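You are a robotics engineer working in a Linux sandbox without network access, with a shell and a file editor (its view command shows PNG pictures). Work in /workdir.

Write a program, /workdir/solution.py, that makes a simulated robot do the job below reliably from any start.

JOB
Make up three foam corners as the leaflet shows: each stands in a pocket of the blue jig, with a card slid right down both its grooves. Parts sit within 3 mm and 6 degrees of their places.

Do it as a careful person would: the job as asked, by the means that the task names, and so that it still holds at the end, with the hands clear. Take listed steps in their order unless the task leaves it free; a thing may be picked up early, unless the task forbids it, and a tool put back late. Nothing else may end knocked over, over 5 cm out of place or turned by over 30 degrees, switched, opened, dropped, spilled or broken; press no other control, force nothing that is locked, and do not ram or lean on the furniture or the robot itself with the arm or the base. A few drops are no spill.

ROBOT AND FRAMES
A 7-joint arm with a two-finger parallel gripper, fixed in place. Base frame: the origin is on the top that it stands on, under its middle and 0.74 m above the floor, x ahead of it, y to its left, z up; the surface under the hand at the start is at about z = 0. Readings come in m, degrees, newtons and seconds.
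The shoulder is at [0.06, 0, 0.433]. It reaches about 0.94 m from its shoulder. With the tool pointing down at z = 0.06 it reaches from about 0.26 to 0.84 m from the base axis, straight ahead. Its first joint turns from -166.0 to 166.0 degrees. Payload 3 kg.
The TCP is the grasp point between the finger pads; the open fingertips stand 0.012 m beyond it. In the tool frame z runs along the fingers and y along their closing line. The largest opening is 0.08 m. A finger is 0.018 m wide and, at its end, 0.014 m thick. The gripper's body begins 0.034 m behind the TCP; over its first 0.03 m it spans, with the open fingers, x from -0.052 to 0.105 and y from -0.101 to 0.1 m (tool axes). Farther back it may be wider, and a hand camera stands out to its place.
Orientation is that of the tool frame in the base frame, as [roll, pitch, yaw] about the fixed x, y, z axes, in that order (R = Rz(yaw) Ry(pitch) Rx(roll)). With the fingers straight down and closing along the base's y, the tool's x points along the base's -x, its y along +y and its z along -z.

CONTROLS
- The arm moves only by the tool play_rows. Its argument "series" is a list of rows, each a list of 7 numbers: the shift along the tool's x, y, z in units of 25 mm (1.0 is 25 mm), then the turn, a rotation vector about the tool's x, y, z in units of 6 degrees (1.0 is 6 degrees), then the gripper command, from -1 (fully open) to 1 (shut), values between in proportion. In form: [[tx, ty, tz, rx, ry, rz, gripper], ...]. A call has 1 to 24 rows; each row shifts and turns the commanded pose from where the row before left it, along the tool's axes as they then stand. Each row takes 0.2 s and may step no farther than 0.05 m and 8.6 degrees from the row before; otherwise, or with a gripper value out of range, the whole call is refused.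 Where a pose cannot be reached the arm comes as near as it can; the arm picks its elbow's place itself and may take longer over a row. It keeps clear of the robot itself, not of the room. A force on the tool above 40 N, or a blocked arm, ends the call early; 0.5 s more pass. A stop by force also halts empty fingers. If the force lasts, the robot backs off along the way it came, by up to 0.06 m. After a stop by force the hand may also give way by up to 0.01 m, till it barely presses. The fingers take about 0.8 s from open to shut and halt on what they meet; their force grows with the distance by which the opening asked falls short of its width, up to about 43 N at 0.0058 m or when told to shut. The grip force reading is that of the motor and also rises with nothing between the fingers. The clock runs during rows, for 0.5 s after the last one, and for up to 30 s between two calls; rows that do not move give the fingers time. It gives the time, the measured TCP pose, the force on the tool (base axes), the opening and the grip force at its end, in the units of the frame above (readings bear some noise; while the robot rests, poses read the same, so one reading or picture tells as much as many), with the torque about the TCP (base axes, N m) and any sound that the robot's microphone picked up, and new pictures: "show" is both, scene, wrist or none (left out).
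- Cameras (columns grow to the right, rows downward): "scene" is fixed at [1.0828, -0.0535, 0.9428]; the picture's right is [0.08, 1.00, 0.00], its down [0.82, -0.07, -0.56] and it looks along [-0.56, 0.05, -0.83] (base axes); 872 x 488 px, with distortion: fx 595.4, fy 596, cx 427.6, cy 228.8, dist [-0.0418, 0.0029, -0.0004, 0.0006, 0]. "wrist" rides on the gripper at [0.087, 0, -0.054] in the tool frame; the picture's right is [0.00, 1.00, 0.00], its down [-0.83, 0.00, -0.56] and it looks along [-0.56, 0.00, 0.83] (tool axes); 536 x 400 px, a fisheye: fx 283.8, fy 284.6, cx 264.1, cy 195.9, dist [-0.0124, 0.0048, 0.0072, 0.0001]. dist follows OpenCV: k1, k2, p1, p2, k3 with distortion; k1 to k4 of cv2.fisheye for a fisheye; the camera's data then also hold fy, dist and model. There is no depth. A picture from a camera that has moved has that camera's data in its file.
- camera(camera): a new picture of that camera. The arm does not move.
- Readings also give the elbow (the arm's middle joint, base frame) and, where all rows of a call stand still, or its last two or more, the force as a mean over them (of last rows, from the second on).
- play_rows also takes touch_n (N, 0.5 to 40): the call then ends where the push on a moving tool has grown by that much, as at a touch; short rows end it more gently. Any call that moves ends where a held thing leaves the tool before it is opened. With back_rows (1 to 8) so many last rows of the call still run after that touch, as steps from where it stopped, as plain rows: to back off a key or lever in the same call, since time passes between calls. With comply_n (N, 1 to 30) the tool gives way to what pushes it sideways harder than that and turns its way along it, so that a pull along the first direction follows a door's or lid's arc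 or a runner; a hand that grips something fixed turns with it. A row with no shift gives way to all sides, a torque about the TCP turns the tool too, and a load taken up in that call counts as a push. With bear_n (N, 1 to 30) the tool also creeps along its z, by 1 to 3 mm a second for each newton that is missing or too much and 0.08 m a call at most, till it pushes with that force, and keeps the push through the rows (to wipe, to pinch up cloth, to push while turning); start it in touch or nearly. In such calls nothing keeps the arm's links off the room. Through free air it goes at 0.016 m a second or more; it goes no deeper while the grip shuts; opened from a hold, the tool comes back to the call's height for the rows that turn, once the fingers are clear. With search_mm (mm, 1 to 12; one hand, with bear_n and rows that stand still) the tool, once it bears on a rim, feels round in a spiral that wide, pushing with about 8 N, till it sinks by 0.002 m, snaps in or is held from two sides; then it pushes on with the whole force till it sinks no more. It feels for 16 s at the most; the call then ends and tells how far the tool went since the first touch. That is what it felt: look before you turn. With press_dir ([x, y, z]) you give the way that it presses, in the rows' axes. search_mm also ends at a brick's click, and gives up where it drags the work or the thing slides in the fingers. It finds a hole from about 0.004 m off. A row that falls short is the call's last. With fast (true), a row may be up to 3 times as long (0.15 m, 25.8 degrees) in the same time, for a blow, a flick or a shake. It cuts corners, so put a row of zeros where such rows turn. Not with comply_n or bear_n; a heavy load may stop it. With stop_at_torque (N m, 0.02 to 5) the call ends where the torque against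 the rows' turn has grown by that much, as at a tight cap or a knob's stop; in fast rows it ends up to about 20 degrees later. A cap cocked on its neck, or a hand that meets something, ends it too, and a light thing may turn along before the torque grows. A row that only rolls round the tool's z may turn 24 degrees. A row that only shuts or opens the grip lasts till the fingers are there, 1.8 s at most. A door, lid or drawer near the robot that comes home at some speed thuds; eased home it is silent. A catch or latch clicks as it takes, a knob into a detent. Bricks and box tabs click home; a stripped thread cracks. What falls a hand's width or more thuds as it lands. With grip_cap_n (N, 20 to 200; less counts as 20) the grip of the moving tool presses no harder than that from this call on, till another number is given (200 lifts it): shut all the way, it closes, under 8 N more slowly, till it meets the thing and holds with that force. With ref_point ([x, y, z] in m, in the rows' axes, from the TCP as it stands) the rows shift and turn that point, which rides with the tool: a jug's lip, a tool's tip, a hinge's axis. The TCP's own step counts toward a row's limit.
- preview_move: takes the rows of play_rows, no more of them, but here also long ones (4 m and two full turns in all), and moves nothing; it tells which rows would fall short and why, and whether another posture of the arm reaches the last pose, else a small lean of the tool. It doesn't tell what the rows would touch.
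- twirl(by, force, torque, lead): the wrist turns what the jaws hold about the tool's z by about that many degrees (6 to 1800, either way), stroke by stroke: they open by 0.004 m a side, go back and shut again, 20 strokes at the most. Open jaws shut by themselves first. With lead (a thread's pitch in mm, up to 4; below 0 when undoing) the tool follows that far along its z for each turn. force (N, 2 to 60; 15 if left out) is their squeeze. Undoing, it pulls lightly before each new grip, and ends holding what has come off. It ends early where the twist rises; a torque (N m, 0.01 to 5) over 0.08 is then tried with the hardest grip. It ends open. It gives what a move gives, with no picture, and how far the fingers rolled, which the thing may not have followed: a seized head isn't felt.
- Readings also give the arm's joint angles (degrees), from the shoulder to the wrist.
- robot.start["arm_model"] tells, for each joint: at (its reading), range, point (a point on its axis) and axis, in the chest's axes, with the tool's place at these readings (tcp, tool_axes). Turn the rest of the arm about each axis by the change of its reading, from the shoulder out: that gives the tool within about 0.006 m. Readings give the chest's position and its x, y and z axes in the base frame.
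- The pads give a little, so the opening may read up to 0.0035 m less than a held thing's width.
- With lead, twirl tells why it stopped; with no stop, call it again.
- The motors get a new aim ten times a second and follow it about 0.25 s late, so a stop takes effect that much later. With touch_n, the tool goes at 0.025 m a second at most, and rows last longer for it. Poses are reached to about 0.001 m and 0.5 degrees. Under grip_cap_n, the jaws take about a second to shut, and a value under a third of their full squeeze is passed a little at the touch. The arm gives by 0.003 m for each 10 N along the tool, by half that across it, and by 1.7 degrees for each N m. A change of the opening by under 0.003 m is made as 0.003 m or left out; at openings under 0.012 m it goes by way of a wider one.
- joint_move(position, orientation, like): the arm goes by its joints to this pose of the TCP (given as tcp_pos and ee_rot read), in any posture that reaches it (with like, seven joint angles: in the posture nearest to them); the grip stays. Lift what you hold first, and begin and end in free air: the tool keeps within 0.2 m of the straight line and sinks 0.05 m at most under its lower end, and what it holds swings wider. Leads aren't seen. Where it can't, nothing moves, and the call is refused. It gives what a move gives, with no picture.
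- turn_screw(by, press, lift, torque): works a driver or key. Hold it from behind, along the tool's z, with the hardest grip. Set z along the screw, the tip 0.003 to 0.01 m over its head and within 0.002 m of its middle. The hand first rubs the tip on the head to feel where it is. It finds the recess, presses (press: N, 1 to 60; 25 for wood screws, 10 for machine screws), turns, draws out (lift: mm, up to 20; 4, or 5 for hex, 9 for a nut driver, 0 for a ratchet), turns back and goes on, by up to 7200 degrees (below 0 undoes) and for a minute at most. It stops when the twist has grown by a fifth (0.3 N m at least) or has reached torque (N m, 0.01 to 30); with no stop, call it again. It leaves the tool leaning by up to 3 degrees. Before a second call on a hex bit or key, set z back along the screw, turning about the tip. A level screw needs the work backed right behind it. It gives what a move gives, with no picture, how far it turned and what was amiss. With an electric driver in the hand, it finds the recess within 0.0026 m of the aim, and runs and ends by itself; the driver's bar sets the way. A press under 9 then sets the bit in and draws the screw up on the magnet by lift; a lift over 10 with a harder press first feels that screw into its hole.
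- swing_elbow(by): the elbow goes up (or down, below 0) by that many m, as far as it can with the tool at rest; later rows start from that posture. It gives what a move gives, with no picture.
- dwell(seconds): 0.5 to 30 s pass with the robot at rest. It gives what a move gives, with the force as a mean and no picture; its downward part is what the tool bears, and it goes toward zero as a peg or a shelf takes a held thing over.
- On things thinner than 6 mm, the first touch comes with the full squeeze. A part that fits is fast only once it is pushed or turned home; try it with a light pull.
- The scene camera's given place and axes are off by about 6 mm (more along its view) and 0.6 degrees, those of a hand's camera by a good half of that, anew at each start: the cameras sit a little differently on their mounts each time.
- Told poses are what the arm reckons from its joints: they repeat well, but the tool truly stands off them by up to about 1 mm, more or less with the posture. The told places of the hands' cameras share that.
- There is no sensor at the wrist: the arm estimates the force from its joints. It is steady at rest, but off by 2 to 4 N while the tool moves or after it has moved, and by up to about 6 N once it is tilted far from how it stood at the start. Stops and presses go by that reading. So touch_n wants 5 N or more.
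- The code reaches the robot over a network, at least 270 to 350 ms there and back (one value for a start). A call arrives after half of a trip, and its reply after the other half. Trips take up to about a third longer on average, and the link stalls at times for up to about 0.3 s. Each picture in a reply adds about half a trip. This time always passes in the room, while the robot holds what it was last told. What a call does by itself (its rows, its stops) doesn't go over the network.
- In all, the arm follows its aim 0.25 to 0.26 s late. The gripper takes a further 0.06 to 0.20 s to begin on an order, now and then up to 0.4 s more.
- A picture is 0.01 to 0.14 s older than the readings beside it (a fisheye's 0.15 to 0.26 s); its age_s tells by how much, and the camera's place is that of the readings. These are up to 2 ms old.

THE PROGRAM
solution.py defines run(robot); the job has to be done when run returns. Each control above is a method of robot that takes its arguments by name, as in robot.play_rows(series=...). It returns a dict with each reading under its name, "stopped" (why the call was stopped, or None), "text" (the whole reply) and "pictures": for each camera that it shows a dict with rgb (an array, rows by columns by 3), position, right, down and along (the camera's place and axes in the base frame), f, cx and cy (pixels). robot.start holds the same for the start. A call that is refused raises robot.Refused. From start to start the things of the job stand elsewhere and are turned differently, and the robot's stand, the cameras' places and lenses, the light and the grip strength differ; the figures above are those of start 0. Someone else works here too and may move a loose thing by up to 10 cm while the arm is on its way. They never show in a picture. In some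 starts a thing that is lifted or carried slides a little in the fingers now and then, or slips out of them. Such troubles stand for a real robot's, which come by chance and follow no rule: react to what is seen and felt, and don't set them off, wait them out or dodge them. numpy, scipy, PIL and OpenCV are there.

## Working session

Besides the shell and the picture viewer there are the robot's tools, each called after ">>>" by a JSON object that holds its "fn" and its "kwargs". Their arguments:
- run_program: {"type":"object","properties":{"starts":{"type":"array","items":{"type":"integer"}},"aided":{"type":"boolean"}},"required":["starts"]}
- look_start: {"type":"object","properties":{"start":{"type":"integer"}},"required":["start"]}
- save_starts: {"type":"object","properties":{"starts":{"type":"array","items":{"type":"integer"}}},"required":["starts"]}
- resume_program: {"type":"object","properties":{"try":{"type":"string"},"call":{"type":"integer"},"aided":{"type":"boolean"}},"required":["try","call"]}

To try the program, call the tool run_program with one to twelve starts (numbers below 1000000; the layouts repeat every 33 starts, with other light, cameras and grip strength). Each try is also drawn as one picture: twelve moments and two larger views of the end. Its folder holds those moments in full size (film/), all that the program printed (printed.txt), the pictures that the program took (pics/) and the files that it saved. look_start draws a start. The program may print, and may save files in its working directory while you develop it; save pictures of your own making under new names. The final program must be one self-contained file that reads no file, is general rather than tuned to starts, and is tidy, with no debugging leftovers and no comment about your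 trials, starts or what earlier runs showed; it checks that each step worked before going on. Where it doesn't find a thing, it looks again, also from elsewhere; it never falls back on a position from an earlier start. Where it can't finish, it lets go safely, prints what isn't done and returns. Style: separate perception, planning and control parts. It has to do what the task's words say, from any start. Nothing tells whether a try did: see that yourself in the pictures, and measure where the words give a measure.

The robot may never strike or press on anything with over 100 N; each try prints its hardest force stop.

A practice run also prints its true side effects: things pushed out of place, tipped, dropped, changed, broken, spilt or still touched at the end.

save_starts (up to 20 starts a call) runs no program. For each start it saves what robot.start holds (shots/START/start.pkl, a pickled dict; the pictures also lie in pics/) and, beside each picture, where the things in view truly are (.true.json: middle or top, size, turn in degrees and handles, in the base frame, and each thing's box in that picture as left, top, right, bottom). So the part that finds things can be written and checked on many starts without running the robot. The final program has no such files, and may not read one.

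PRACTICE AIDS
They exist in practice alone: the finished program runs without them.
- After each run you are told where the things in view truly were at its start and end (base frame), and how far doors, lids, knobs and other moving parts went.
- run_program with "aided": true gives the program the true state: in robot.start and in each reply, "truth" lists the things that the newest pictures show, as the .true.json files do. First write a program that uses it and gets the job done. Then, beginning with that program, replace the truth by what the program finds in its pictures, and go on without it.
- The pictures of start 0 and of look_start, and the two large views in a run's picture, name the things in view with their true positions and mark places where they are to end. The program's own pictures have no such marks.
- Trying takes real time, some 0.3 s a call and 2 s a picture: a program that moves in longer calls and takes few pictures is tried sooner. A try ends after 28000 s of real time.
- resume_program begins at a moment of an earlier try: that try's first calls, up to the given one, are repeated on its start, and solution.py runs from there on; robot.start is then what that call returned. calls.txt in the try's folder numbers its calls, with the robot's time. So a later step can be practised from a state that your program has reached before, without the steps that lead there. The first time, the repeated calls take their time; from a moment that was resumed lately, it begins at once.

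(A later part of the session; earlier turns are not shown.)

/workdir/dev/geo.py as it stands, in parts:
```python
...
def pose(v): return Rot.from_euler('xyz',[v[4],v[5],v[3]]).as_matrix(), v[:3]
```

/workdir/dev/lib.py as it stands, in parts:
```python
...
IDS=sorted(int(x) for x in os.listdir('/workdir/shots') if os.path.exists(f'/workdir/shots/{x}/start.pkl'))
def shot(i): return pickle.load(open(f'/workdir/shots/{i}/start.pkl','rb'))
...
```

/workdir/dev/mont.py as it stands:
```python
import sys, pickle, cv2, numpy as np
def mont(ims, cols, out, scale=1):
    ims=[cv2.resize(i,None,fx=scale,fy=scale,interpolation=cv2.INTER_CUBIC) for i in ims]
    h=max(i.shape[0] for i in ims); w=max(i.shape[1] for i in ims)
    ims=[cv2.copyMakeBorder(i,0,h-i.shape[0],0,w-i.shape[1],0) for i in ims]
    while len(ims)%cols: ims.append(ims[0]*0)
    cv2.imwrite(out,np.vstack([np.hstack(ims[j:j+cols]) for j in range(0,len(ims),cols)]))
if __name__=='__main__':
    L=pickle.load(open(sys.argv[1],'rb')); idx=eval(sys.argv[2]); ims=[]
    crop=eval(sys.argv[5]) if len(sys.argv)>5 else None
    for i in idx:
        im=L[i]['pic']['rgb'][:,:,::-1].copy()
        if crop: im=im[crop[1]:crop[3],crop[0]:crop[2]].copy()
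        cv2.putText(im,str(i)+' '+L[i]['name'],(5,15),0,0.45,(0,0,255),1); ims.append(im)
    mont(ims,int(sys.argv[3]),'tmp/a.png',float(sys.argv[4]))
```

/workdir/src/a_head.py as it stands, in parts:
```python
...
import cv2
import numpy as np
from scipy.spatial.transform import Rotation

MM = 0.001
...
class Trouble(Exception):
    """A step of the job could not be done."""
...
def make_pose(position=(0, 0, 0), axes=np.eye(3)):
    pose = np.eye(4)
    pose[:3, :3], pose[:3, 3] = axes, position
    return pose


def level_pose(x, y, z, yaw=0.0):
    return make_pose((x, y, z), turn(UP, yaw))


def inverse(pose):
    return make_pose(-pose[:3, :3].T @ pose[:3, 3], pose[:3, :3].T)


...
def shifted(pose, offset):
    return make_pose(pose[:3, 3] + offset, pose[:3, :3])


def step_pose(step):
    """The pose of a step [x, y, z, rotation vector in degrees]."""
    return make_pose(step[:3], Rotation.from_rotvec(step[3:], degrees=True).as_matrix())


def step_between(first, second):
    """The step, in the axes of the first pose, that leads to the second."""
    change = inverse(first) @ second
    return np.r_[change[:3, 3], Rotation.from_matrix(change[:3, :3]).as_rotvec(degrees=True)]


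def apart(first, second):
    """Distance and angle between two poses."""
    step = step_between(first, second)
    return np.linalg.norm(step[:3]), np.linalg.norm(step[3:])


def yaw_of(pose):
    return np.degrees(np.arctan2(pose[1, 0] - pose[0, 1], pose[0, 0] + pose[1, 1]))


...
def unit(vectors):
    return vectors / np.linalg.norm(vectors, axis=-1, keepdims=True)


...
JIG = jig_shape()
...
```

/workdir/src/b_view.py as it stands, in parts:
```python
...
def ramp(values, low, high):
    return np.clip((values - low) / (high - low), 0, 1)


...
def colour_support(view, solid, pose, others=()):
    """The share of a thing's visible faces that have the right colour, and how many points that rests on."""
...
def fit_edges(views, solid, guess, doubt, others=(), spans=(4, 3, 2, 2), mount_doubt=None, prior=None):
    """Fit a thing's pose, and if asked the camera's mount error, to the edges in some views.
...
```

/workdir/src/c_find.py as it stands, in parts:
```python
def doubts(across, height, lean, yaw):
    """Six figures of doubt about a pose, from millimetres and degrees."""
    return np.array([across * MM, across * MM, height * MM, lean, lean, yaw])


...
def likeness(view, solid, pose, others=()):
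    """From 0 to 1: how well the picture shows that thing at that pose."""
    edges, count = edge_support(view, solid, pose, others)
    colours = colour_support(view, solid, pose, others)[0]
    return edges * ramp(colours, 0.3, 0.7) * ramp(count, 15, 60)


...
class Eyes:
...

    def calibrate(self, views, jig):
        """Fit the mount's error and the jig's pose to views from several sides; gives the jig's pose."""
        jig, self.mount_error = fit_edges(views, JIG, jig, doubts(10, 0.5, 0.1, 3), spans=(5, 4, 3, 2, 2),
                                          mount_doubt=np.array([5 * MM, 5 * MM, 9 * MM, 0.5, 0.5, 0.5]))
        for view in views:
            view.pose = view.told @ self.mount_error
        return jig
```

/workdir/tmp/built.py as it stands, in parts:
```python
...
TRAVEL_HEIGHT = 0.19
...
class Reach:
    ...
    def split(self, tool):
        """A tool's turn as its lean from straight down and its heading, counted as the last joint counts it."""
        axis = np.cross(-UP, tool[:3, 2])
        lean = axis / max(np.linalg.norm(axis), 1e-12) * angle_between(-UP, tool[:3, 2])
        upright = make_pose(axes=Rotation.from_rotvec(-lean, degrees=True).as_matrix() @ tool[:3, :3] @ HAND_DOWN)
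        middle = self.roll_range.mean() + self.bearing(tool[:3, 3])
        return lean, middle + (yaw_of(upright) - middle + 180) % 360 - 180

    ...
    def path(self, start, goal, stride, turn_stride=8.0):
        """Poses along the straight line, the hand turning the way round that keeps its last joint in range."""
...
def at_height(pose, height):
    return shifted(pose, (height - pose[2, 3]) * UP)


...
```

```bash
cd /workdir && cat dev/tplan.py dev/tfind.py; python3 - <<'E'
import pickle
s=pickle.load(open('shots/0/start.pkl','rb'))
for k,v in s.items():
    if k!='pictures': print(k, v if k!='text' else v[:1500])
print({k:(v if k!='rgb' else v.shape) for k,v in s['pictures']['wrist'].items()})
E
python3 - <<'E'
import json,glob,os
for i in sorted(int(x) for x in os.listdir('/workdir/shots')):
    f=f'/workdir/shots/{i}/pics/000_scene.true.json'
    if not os.path.exists(f): continue
    t=json.load(open(f))['things']
    d={}
    for x in t: d.setdefault(x['name'],[]).append(x)
    s=f'{i:2d} '
    for n in ('corner jig','card stand','corner board','corner leaflet'):
        if n in d: x=d[n][0]; s+=f"{n.split()[1]}({x['centre'][0]:.2f},{x['centre'][1]:.2f},{x['yaw']:.0f}) "
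    for x in d.get('grooved foam corner',[]): s+=f"F({x['centre'][0]:.2f},{x['centre'][1]:.2f},{x['yaw']:.0f}) "
    s+=str([n for n in d if n not in ('corner jig','card stand','corner board','corner leaflet','grooved foam corner','kraft facing card')])
    print(s)
E
```

```text
exec(open('dev/lib.py').read())
import time
for i in IDS:
    d=shot(i); R=Reach(d); T=truth(i); jig=[tpose(t) for t in T if t['name']=='corner jig'][0]
    F=sorted([tpose(t) for t in T if t['name']=='grooved foam corner'],key=R.radius); s=f'{i:2d}'; t0=time.time()
    for k,f in enumerate(F):
        things=[(FOAM,p) for p in F[k+1:]]+[(JIG,jig)]
        g=plan_grasp(R,f,jig@POCKETS[k],things)
        if not g: s+=' | NONE'; continue
        c=g[0].choice; s+=' | w%d s%2d u%d p%3d k%3d %s sp%.0f'%(c[0],c[1],c[2]*1e3,c[3],c[4],'D' if g[1] else 'R',R.spare(f@g[0].tool)*1e3)
        if not g[1]:
            p=plan_resting_place(R,f,g[0].held,F+[jig],things); s+=' rest'+('NONE' if p is None else '%.0f'%(apart(p,f)[0]*1e3))
    print(s,'%.1fs'%(time.time()-t0))
print(vars(R))
exec(open('dev/lib.py').read())
import time
for i in IDS:
    pic=shot(i)['pictures']['scene']; v=View(pic,colour_cast(pic['rgb']),camera_pose(pic)); T=truth(i); s=f'{i:2d}'; t0=time.time()
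    for kind,name,n,sym in ((JIGS,'corner jig',1,360),(FOAMS,'grooved foam corner',3,360),(STANDS,'card stand',1,180)):
        oth=[]
        f=find_things(v,kind,others=oth,tries=20 if n==3 else 5,height_doubt=8)
        if n==3: foams=f
        tt=[tpose(t) for t in T if t['name']==name]
        s+=' |'
        for k,(p,m) in enumerate(f[:n+1]):
            if tt and k<n:
                q=min(tt,key=lambda q:apart(p,q)[0]); s+=' %.2f(%d,%d)'%(m,np.linalg.norm(transform(p,kind.solid.middle)-transform(q,kind.solid.middle))*1e3,(yaw_of(p)-yaw_of(q)+sym/2)%sym-sym/2)
            else: s+=' %.2f'%m
    print(s,'%.1fs'%(time.time()-t0),flush=True)
stopped None
text time: 0.0
tcp_pos: [0.4635, -0.1427, 0.2847]
ee_rot: [-180.0, 0.0, 180.0]
ft_force: [0.0, 0.0, 0.0]
torque: [0.0, 0.0, 0.0]
gripper_width: 0.08
grasp_force: 0.0
joint angles: [41.4, -12.3, -62.9, 149.8, -18.1, 37.3, -6.3]
elbow: [0.086, -0.075, 0.7501]
chest position: [0.0001, 0.0001, 0.433]
chest axes: [[1.0, 0.0, 0.0], [0.0, 1.0, 0.0], [0.0, 0.0, 1.0]]
time 0.0
tcp_pos [0.4635, -0.1427, 0.2847]
ee_rot [-180.0, 0.0, 180.0]
ft_force [0.0, 0.0, 0.0]
torque [0.0, 0.0, 0.0]
gripper_width 0.08
grasp_force 0.0
joint angles [41.4, -12.3, -62.9, 149.8, -18.1, 37.3, -6.3]
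elbow [0.086, -0.075, 0.7501]
chest position [0.0001, 0.0001, 0.433]
chest axes [[1.0, 0.0, 0.0], [0.0, 1.0, 0.0], [0.0, 0.0, 1.0]]
arm_model {'at': [41.4, -12.25, -62.86, 149.78, -18.14, 37.31, -6.32], 'range': [[-164.0, 164.0], [-99.0, 99.0], [-164.0, 164.0], [6.0, 174.0], [-164.0, 164.0], [-33.0, 179.0], [-209.0, 119.0]], 'point': [[0.06, 0.0, 0.0], [0.06, 0.0, 0.0], [0.0097, -0.0443, 0.3088], [0.0858, -0.0751, 0.3168], [0.3762, -0.1329, 0.0588], [0.3762, -0.1329, 0.0588], [0.4636, -0.1426, -0.0483]], 'axis': [[0.0, 0.0, 1.0], [-0.6614, 0.7501, 0.0], [-0.1592, -0.1403, 0.9772], [0.3506, 0.9173, 0.1888], [0.6021, -0.0663, -0.7957], [0.1098, 0.994, 0.0003], [-0.0004, 0.0004, -1.0]], 'slides': [False, False, False, False, False, False, False], 'tcp': [0.4636, -0.1425, -0.1483], 'tool_axes': [[-1.0, -0.0003, 0.0004], [-0.0003, 1.0, 0.0004], [-0.0004, 0.0004, -1.0]]}
{'position': array([ 0.3781, -0.1423,  0.3379]), 'right': array([0.0011, 1.    , 0.0017]), 'down': array([ 0.8275, -0.002 ,  0.5615]), 'along': array([ 5.615e-01,  7.000e-04, -8.275e-01]), 'f': 283.8, 'cx': 264.1, 'cy': 195.9, 'fy': 284.6, 'dist': array([-0.0124,  0.0048,  0.0072,  0.0001]), 'model': 'fisheye', 'age_s': 0.222, 'rgb': (400, 536, 3)}
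 0 jig(0.47,-0.06,8) stand(0.29,0.12,135) board(0.71,-0.29,149) leaflet(0.29,-0.32,141) F(0.73,-0.38,153) F(0.63,-0.31,-119) F(0.74,-0.20,-64) []
 1 jig(0.39,0.30,-55) stand(0.07,0.29,180) F(0.74,0.23,-177) F(0.62,0.23,-89) F(0.70,0.42,18) []
 2 jig(0.42,0.31,93) stand(0.12,0.29,180) leaflet(0.46,-0.01,177) F(0.85,0.17,-16) F(0.66,0.23,-91) F(0.74,0.42,-6) []
 4 jig(0.40,0.31,-105) board(0.69,0.30,-174) leaflet(0.40,0.01,-180) F(0.86,0.23,144) F(0.63,0.23,-82) F(0.68,0.36,99) []
 5 jig(0.46,0.36,157) leaflet(0.49,0.03,-173) F(0.86,0.28,-176) F(0.73,0.28,-88) F(0.78,0.49,44) []
 6 jig(0.41,0.30,-106) board(0.72,0.32,-161) leaflet(0.44,-0.04,-174) F(0.88,0.28,-150) F(0.68,0.24,-69) F(0.70,0.38,112) []
 7 jig(0.47,0.34,-180) stand(0.17,0.34,179) F(0.85,0.28,-175) F(0.73,0.28,-87) F(0.79,0.48,24) []
 8 jig(0.55,-0.05,-134) stand(0.37,0.11,140) leaflet(0.32,-0.32,127) F(0.76,-0.39,123) F(0.70,-0.28,-149) F(0.88,-0.25,-95) []
 9 jig(0.39,0.33,92) stand(0.12,0.34,180) board(0.74,0.34,164) leaflet(0.40,0.00,175) F(0.78,0.26,168) F(0.66,0.30,-104) F(0.80,0.47,-18) []
10 jig(0.42,0.36,-65) stand(0.08,0.34,-174) board(0.69,0.34,180) leaflet(0.40,0.06,-179) F(0.76,0.28,-176) F(0.63,0.28,-88) F(0.67,0.45,-48) []
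11 jig(0.45,0.36,73) stand(0.17,0.35,161) leaflet(0.53,0.02,169) F(0.84,0.27,166) F(0.72,0.31,-106) F(0.82,0.40,75) []
12 jig(0.43,0.34,104) leaflet(0.46,0.01,-175) F(0.89,0.23,-156) F(0.73,0.31,69) F(0.82,0.49,99) []
13 jig(0.46,-0.13,135) stand(0.26,0.08,135) F(0.69,-0.45,139) F(0.61,-0.36,-133) F(0.81,-0.24,92) []
14 jig(0.43,0.36,140) stand(0.12,0.34,180) leaflet(0.43,0.00,-166) F(0.87,0.26,119) F(0.68,0.28,-88) F(0.74,0.40,93) []
15 jig(0.42,0.35,-58) stand(0.17,0.34,180) F(0.85,0.27,177) F(0.72,0.29,-95) F(0.80,0.40,86) []
16 jig(0.49,0.36,100) stand(0.17,0.34,180) F(0.88,0.23,-115) F(0.74,0.30,-88) F(0.78,0.49,110) []
17 jig(0.47,0.34,-180) stand(0.17,0.34,180) F(0.88,0.25,-111) F(0.73,0.28,-88) F(0.78,0.47,-48) []
18 jig(0.49,-0.12,-96) stand(0.26,0.08,135) F(0.72,-0.42,137) F(0.64,-0.33,-135) F(0.77,-0.29,46) []
19 jig(0.50,0.36,50) leaflet(0.51,0.03,-178) F(0.86,0.28,-176) F(0.73,0.28,-88) F(0.80,0.40,93) []
20 jig(0.45,0.30,144) stand(0.17,0.29,180) F(0.86,0.23,-176) F(0.73,0.23,-88) F(0.78,0.42,50) []
21 jig(0.42,0.37,-101) stand(0.12,0.34,180) board(0.71,0.35,180) leaflet(0.48,0.02,175) F(0.85,0.27,134) F(0.65,0.29,-88) F(0.69,0.49,137) []
22 jig(0.43,0.37,77) stand(0.17,0.34,180) board(0.78,0.39,-174) leaflet(0.54,0.04,-177) F(0.85,0.33,-170) F(0.72,0.32,-82) F(0.77,0.45,99) []
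23 jig(0.50,0.37,-61) leaflet(0.47,0.05,172) F(0.91,0.25,82) F(0.72,0.28,-89) F(0.79,0.46,-142) []
24 jig(0.40,0.30,10) stand(0.12,0.34,180) leaflet(0.44,0.04,-172) F(0.90,0.25,137) F(0.67,0.28,-89) F(0.74,0.46,-131) []
25 jig(0.45,0.29,73) stand(0.17,0.29,180) board(0.80,0.29,180) leaflet(0.45,-0.03,-176) F(0.86,0.23,-176) F(0.73,0.23,-88) F(0.78,0.42,147) []
26 jig(0.41,0.34,-180) stand(0.12,0.34,180) leaflet(0.42,0.02,-175) F(0.91,0.26,20) F(0.68,0.28,-88) F(0.79,0.47,55) []
27 jig(0.41,0.32,-155) board(0.74,0.31,180) leaflet(0.40,-0.05,-177) F(0.88,0.23,-100) F(0.67,0.25,-88) F(0.74,0.38,93) []
28 jig(0.47,0.34,-180) stand(0.17,0.34,180) F(0.86,0.28,-176) F(0.73,0.28,-88) F(0.77,0.46,-62) []
29 jig(0.42,0.31,-159) board(0.74,0.34,-180) leaflet(0.40,0.04,172) F(0.81,0.28,-176) F(0.68,0.28,-88) F(0.74,0.40,93) []
30 jig(0.36,0.34,-180) stand(0.07,0.33,-168) board(0.68,0.35,-179) leaflet(0.43,0.03,-178) F(0.75,0.29,-175) F(0.62,0.29,-87) F(0.64,0.47,-116) []
31 jig(0.38,0.32,-93) stand(0.12,0.29,180) F(0.81,0.23,-176) F(0.68,0.23,-88) F(0.74,0.44,165) []
32 jig(0.34,0.34,71) stand(0.07,0.34,180) F(0.72,0.27,163) F(0.60,0.32,-109) F(0.74,0.47,-28) []
36 jig(0.46,0.36,-62) stand(0.18,0.34,-176) board(0.77,0.34,178) leaflet(0.50,0.03,173) F(0.83,0.27,-178) F(0.71,0.28,-90) F(0.75,0.47,-61) []
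```

```bash
cd /workdir && python3 - <<'E'
exec(open('dev/lib.py').read())
ims=[]
for i in (4,5,12,23,26,30):
    im=shot(i)['pictures']['scene']['rgb'][:,:,::-1].copy(); cv2.putText(im,str(i),(5,20),0,.7,(0,0,255),2); ims.append(im)
mont(ims,2,'tmp/a.png',0.9)
E
python3 dev/mont.py runs/005_start0/log.pkl "list(range(3,21))" 6 0.6; cp tmp/a.png tmp/b.png; python3 - <<'E'
exec(open('/workdir/dev/lib.py').read())
ims=[]
for i in (4,5,12,23,26,30):
    im=shot(i)['pictures']['scene']['rgb'][:,:,::-1].copy(); cv2.putText(im,str(i),(5,20),0,.7,(0,0,255),2); ims.append(im)
mont(ims,2,'/workdir/tmp/a.png',0.9)
E
```

```text
(no output)
```

View /workdir/tmp/a.png

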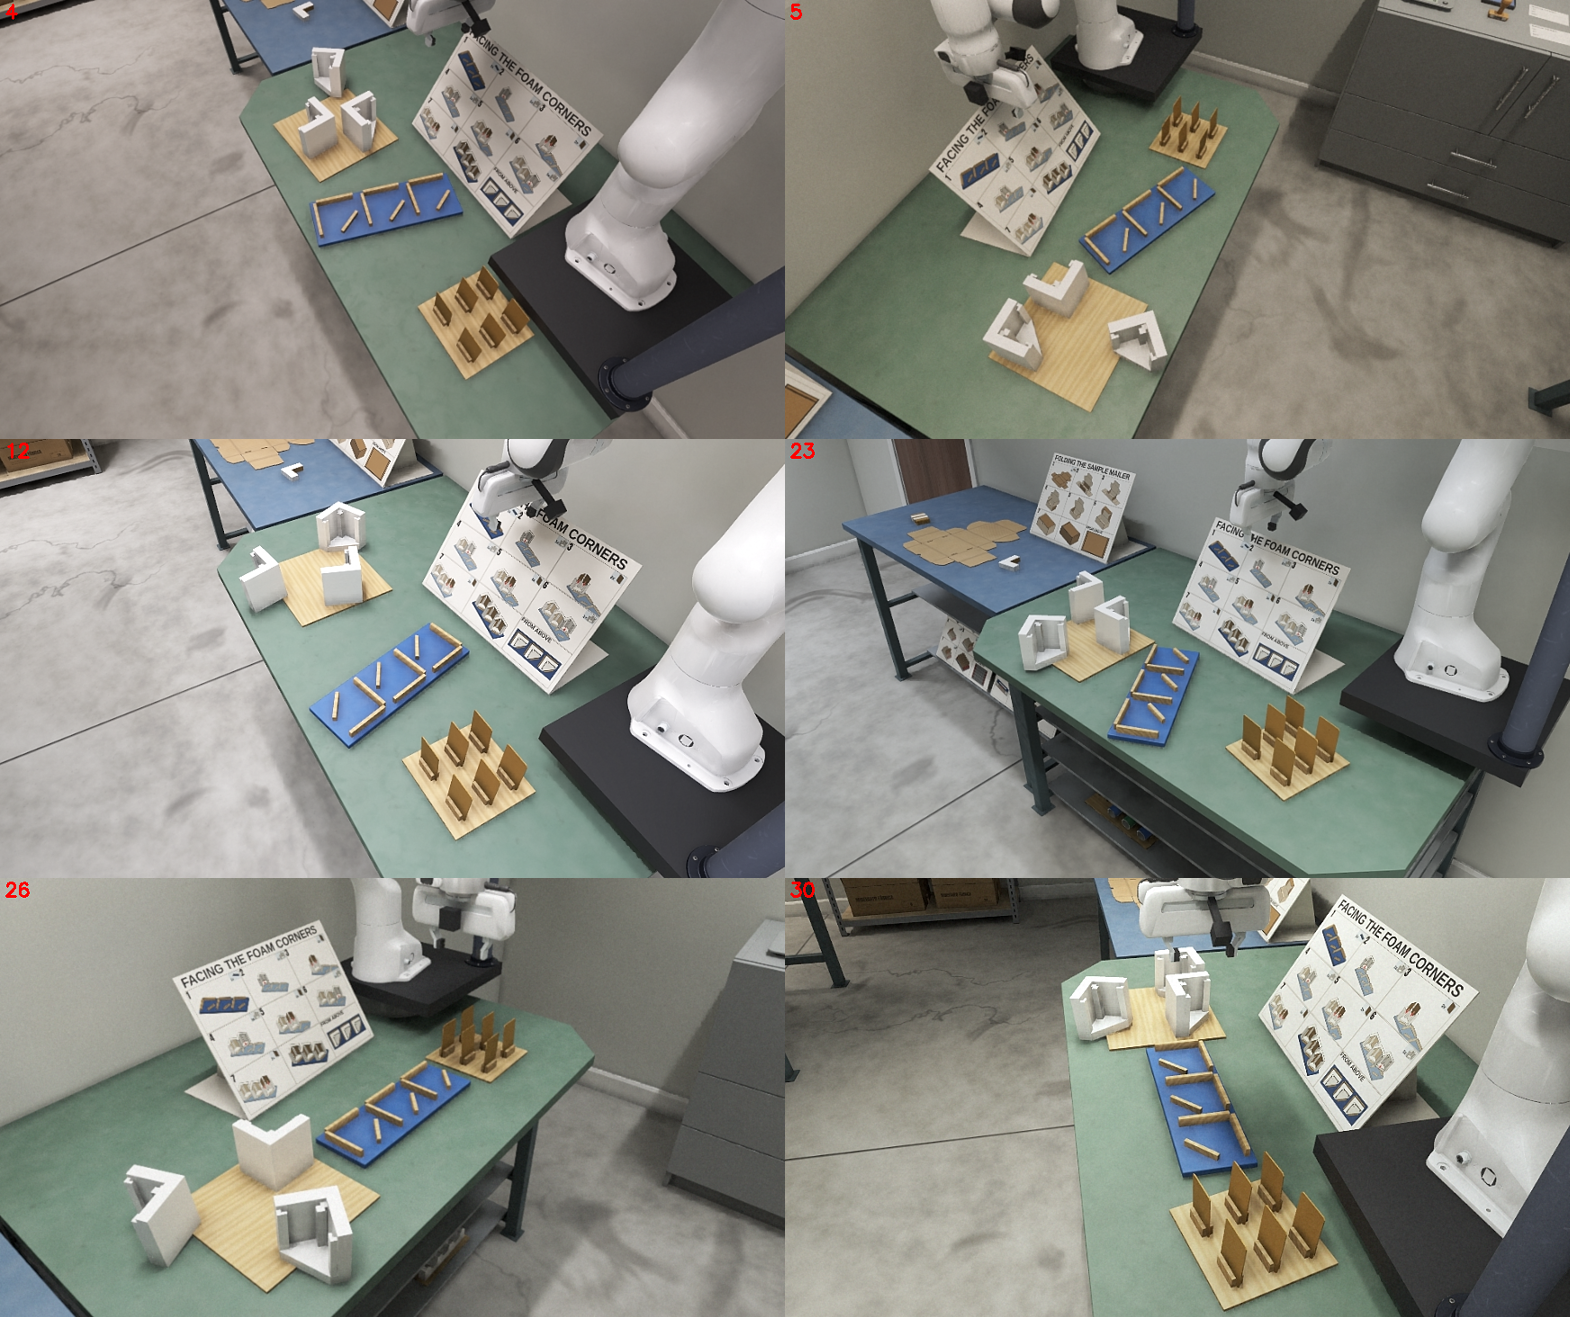

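View /workdir/tmp/b.png

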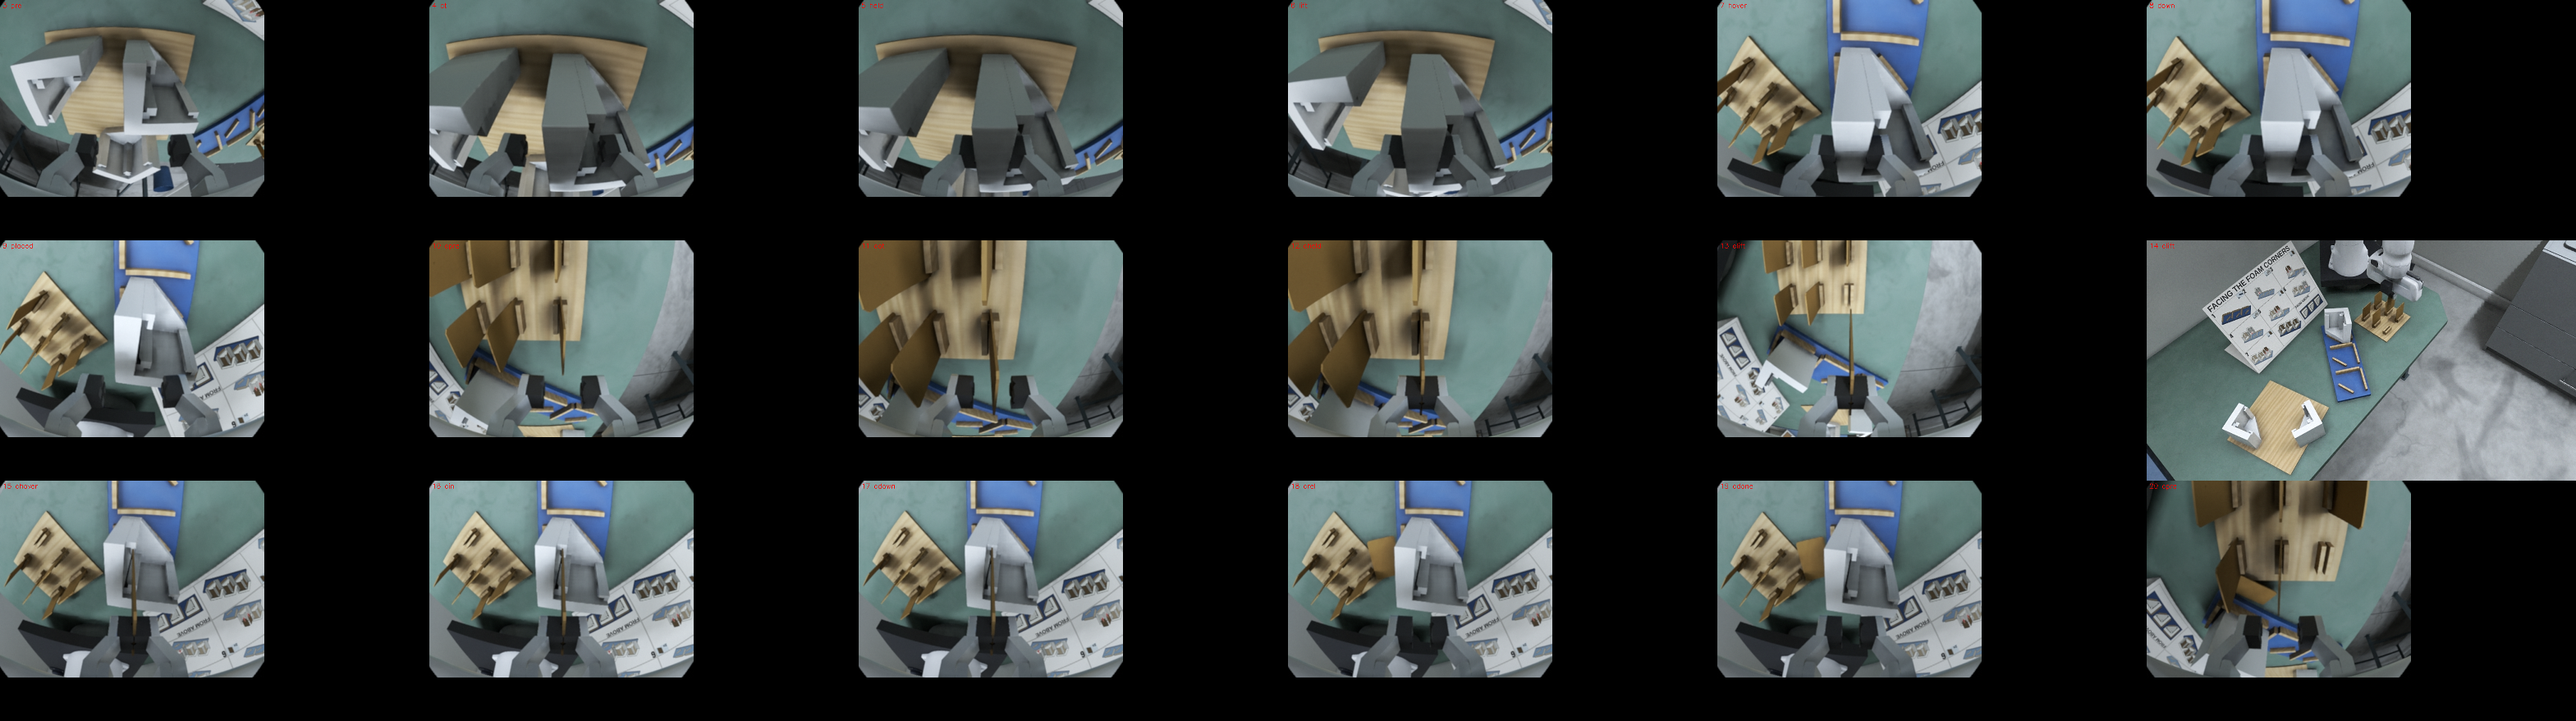

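```bash
cd /workdir && cat > src/e_control.py <<'E'

# ======================================================================================
# Control
# ======================================================================================

ROW_SHIFT, ROW_TURN, ROWS_A_CALL, FULL_OPENING = 25 * MM, 6.0, 24, 80 * MM
FOAM_SQUEEZE, CARD_SQUEEZE, TOUCH = 25, 200, 8


class Arm:
    """Moves the tool through poses and keeps the newest readings."""

    def __init__(self, robot, reach):
        self.robot, self.reach = robot, reach
        self._read(robot.start)
        self.aim, self.asked_opening = self.tool, self.opening

    def _read(self, reply):
        self.reply, self.opening = reply, reply["gripper_width"]
        self.tool = make_pose(reply["tcp_pos"], Rotation.from_euler("xyz", reply["ee_rot"], degrees=True).as_matrix())

    def _play(self, poses, **options):
        """Play rows through the poses; gives why that ended early, or None."""
        grip = float(np.clip(1 - 2 * self.asked_opening / FULL_OPENING, -1, 1))
        for first in range(0, len(poses), ROWS_A_CALL):
            part = poses[first:first + ROWS_A_CALL]
            rows = [[*(step[:3] / ROW_SHIFT).tolist(), *(step[3:] / ROW_TURN).tolist(), grip]
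                    for step in map(step_between, [self.aim] + part, part)]
            self._read(self.robot.play_rows(series=rows, **options))
            distance, angle = apart(part[-1], self.tool)
            if self.reply["stopped"] or distance > 8 * MM or angle > 3:
                self.aim = self.tool
                return self.reply["stopped"] or "the arm fell short"
            self.aim = part[-1] @ step_pose(0.3 * step_between(part[-1], self.tool))
        return None

    def move(self, *goals, stride=40 * MM):
        """Go through the poses on straight lines, with a short halt at each."""
        poses = []
        for start, goal in zip((self.aim,) + goals, goals):
            distance, angle = apart(start, goal)
            if distance > 0.05 * MM or angle > 0.05:
                poses += poses[-1:] + self.reach.path(start, goal, stride)
        stop = self._play(poses)
        if stop:
            raise Trouble(stop)

    def travel(self, goal, height=TRAVEL_HEIGHT):
        """Up to a height that clears the things, across, and down to the goal."""
        self.move(at_height(self.aim, max(height, self.aim[2, 3])), at_height(goal, max(height, goal[2, 3])), goal)

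    def feel(self, goal, stride=4 * MM, touch=TOUCH):
        """Creep to a pose; gives how far short of it something stops the tool twice over."""
        short = np.inf
        while True:
            start = self.aim
            stop = self._play(self.reach.path(start, goal, stride), touch_n=touch)
            before, short = short, apart(self.tool, goal)[0]
            if not stop or short < 1.5 * MM or before - short < 2 * MM:
                return short
            self._play([shifted(self.aim, 3 * MM * unit(start[:3, 3] - goal[:3, 3]))])

    def open(self, width):
        if width != self.asked_opening:
            self.asked_opening = width
            self._play([self.aim] * 2)

    def pinch(self, force):
        self.asked_opening = 0.0
        self._play([self.aim] * 2, grip_cap_n=force)

    def picture(self, camera):
        self._play([self.aim], show=camera)
        return self.reply["pictures"][camera]
E
python3 - <<'E'
import re
p='/workdir/src/c_find.py'
s=open(p).read()
old=s[s.index('    def calibrate(self, views, jig):'):]
new='''    def calibrate(self, views, sightings):
        """Fit the mount's error to views of the jig from several sides; gives the jig's pose."""
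        mount_doubt, jig_doubt = doubts(5, 8, 0.5, 0.5), doubts(20, 0.3, 0.1, 5)
        level = level_pose(*sightings[0][:2, 3], 0, yaw_of(sightings[0]))

        def misses(values):
            error, jig = step_pose(values[:6] * mount_doubt), level @ step_pose(values[6:] * jig_doubt)
            return np.concatenate([step_between(jig, view.told @ error @ inverse(view.pose) @ seen)
                                   / doubts(0.7, 1, 0.5, 0.3) for view, seen in zip(views, sightings)] + [values])

        values = least_squares(misses, np.zeros(12), loss="soft_l1").x
        for view in views:
            view.pose = view.told @ step_pose(values[:6] * mount_doubt)
        jig, self.mount_error = fit_edges(views, JIG, level @ step_pose(values[6:] * jig_doubt), jig_doubt,
                                          mount_doubt=mount_doubt, prior=level)
        return jig
'''
s=s.replace(old,new)
s=s.replace('''    colours = colour_support(view, solid, pose, others)[0]
    return edges * ramp(colours, 0.3, 0.7) * ramp(count, 15, 60)''','''    colours = colour_support(view, solid, pose, others)[0]
    return edges * ramp(colours, 0.3, 0.7) * ramp(count, 15, 60)''')
open(p,'w').write(s)
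p='/workdir/src/a_head.py'
s=open(p).read()
s=s.replace("import numpy as np\n","import numpy as np\nfrom scipy.optimize import least_squares\n")
open(p,'w').write(s)
E
python3 - <<'E'
exec(open('/workdir/dev/lib.py').read())
for i in IDS:
    d=shot(i); print(i,d['tcp_pos'],d['ee_rot'],d['joint angles'],d['gripper_width'])
E
```

```text
0 [0.4635, -0.1427, 0.2847] [-180.0, 0.0, 180.0] [41.4, -12.3, -62.9, 149.8, -18.1, 37.3, -6.3] 0.08
1 [0.0924, 0.4885, 0.3503] [179.9, 0.1, 180.0] [74.4, -3.9, 11.7, 136.0, 1.0, 47.8, 85.5] 0.0799
2 [0.3518, 0.3342, 0.3503] [-180.0, 0.0, 180.0] [46.9, -11.4, 2.0, 144.4, 0.6, 46.9, 48.5] 0.0801
4 [0.5501, 0.0649, 0.3078] [180.0, 0.0, 180.0] [6.6, 1.3, 0.9, 137.1, 0.0, 41.6, 7.5] 0.08
5 [0.5161, 0.0399, 0.2891] [-180.0, 0.0, 180.0] [3.6, -2.0, 1.5, 144.7, 0.1, 37.2, 4.9] 0.08
6 [0.5146, 0.2193, 0.2765] [-179.9, 0.0, -179.9] [25.4, 6.4, 0.3, 136.1, -0.2, 37.5, 25.8] 0.0799
7 [0.1032, 0.4117, 0.3032] [-179.9, 0.0, 179.9] [73.5, -10.9, 10.9, 152.1, 3.3, 38.7, 81.7] 0.08
8 [0.4847, -0.0128, 0.345] [-180.0, 0.0, 180.0] [-1.3, -14.0, -0.4, 148.0, -0.1, 46.0, -1.7] 0.0799
9 [0.4134, 0.3642, 0.2981] [-180.0, 0.0, -180.0] [45.8, 4.3, 0.1, 134.8, 0.0, 40.9, 45.9] 0.08
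10 [0.3735, 0.3616, 0.2696] [-180.0, -0.1, -180.0] [48.8, 3.6, 0.3, 141.2, 0.1, 35.2, 48.9] 0.0799
11 [0.3565, 0.3548, 0.3114] [180.0, 0.0, 180.0] [47.4, -4.1, 2.7, 143.1, 0.4, 41.0, 49.8] 0.0801
12 [0.4844, 0.0374, 0.2668] [-180.0, 0.1, -179.9] [2.2, -3.6, 3.0, 151.2, 0.3, 32.3, 4.7] 0.0799
13 [0.4731, 0.1079, 0.3188] [-180.0, 0.1, -180.0] [12.2, -10.7, 2.5, 149.2, 0.6, 41.4, 14.2] 0.08
14 [0.2706, 0.3119, 0.3198] [180.0, 0.0, -180.0] [53.3, -19.7, 2.9, 157.9, 1.4, 41.8, 54.9] 0.0801
15 [0.1349, 0.4735, 0.2942] [180.0, 0.0, -180.0] [80.8, 0.6, 0.2, 140.4, 0.0, 38.9, 81.0] 0.0801
16 [0.2816, 0.4522, 0.2943] [-180.0, 0.0, -179.9] [64.2, 4.2, -0.3, 135.8, 0.0, 40.1, 63.8] 0.0799
17 [0.0166, 0.3973, 0.2838] [-179.9, 0.1, 179.9] [55.7, -13.6, 42.8, 155.0, 15.6, 36.2, 85.0] 0.0801
18 [0.4848, 0.0188, 0.3383] [180.0, 0.0, 180.0] [1.8, -13.2, 0.7, 148.4, 0.2, 44.8, 2.3] 0.08
19 [0.4603, 0.0283, 0.3514] [-180.0, -0.1, 179.9] [2.2, -18.9, 1.8, 151.7, 0.9, 47.3, 3.5] 0.0802
20 [0.0708, 0.4525, 0.2735] [179.8, 0.0, 180.0] [86.5, -0.7, 2.2, 146.2, 0.1, 34.4, 88.6] 0.08
21 [0.3752, 0.3312, 0.2556] [-180.0, 0.0, 180.0] [46.5, 2.5, 0.0, 145.6, 0.0, 31.9, 46.4] 0.0799
22 [0.4883, 0.2728, 0.2616] [-180.0, 0.0, 180.0] [32.3, 8.7, 0.1, 135.7, 0.0, 35.6, 32.5] 0.0799
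23 [0.4842, 0.0394, 0.2966] [-180.0, 0.1, 179.9] [2.7, -8.0, 2.7, 150.3, 0.5, 37.5, 5.0] 0.0799
24 [0.337, 0.2917, 0.2692] [-180.0, 0.0, 180.0] [44.2, -7.7, 2.4, 155.4, 0.6, 32.2, 46.0] 0.08
25 [0.4997, 0.2516, 0.2554] [-180.0, -0.1, 179.9] [29.2, 9.3, 0.5, 136.0, -0.1, 34.7, 29.9] 0.0799
26 [0.2481, 0.3532, 0.2962] [-179.9, 0.0, -179.7] [60.7, -12.1, 1.4, 154.9, 0.4, 37.3, 61.4] 0.0801
27 [0.4683, 0.3067, 0.3498] [180.0, 0.0, -180.0] [36.4, -0.4, 0.5, 131.9, 0.0, 48.5, 36.9] 0.0799
28 [0.2361, 0.4243, 0.3357] [179.9, 0.0, 179.9] [63.9, -7.3, 3.6, 142.5, 0.7, 44.7, 67.1] 0.08
29 [0.4552, 0.3259, 0.3459] [-179.9, 0.1, -179.9] [39.3, 0.2, 0.2, 131.8, -0.2, 48.0, 39.6] 0.08
30 [0.4301, 0.317, 0.2609] [180.0, 0.0, -179.9] [39.2, 6.0, 1.4, 139.7, -0.3, 34.4, 40.6] 0.08
31 [0.3909, 0.3559, 0.3459] [179.9, 0.0, -180.0] [44.7, -4.0, 2.4, 137.0, 0.3, 47.0, 46.9] 0.08
32 [0.0033, 0.4783, 0.2796] [179.8, 0.0, -179.9] [96.9, 2.7, -0.2, 140.5, 0.1, 36.6, 96.6] 0.08
36 [0.4722, 0.193, 0.2685] [180.0, 0.0, 180.0] [24.8, 0.4, 0.3, 145.7, 0.0, 33.9, 25.1] 0.0801
```

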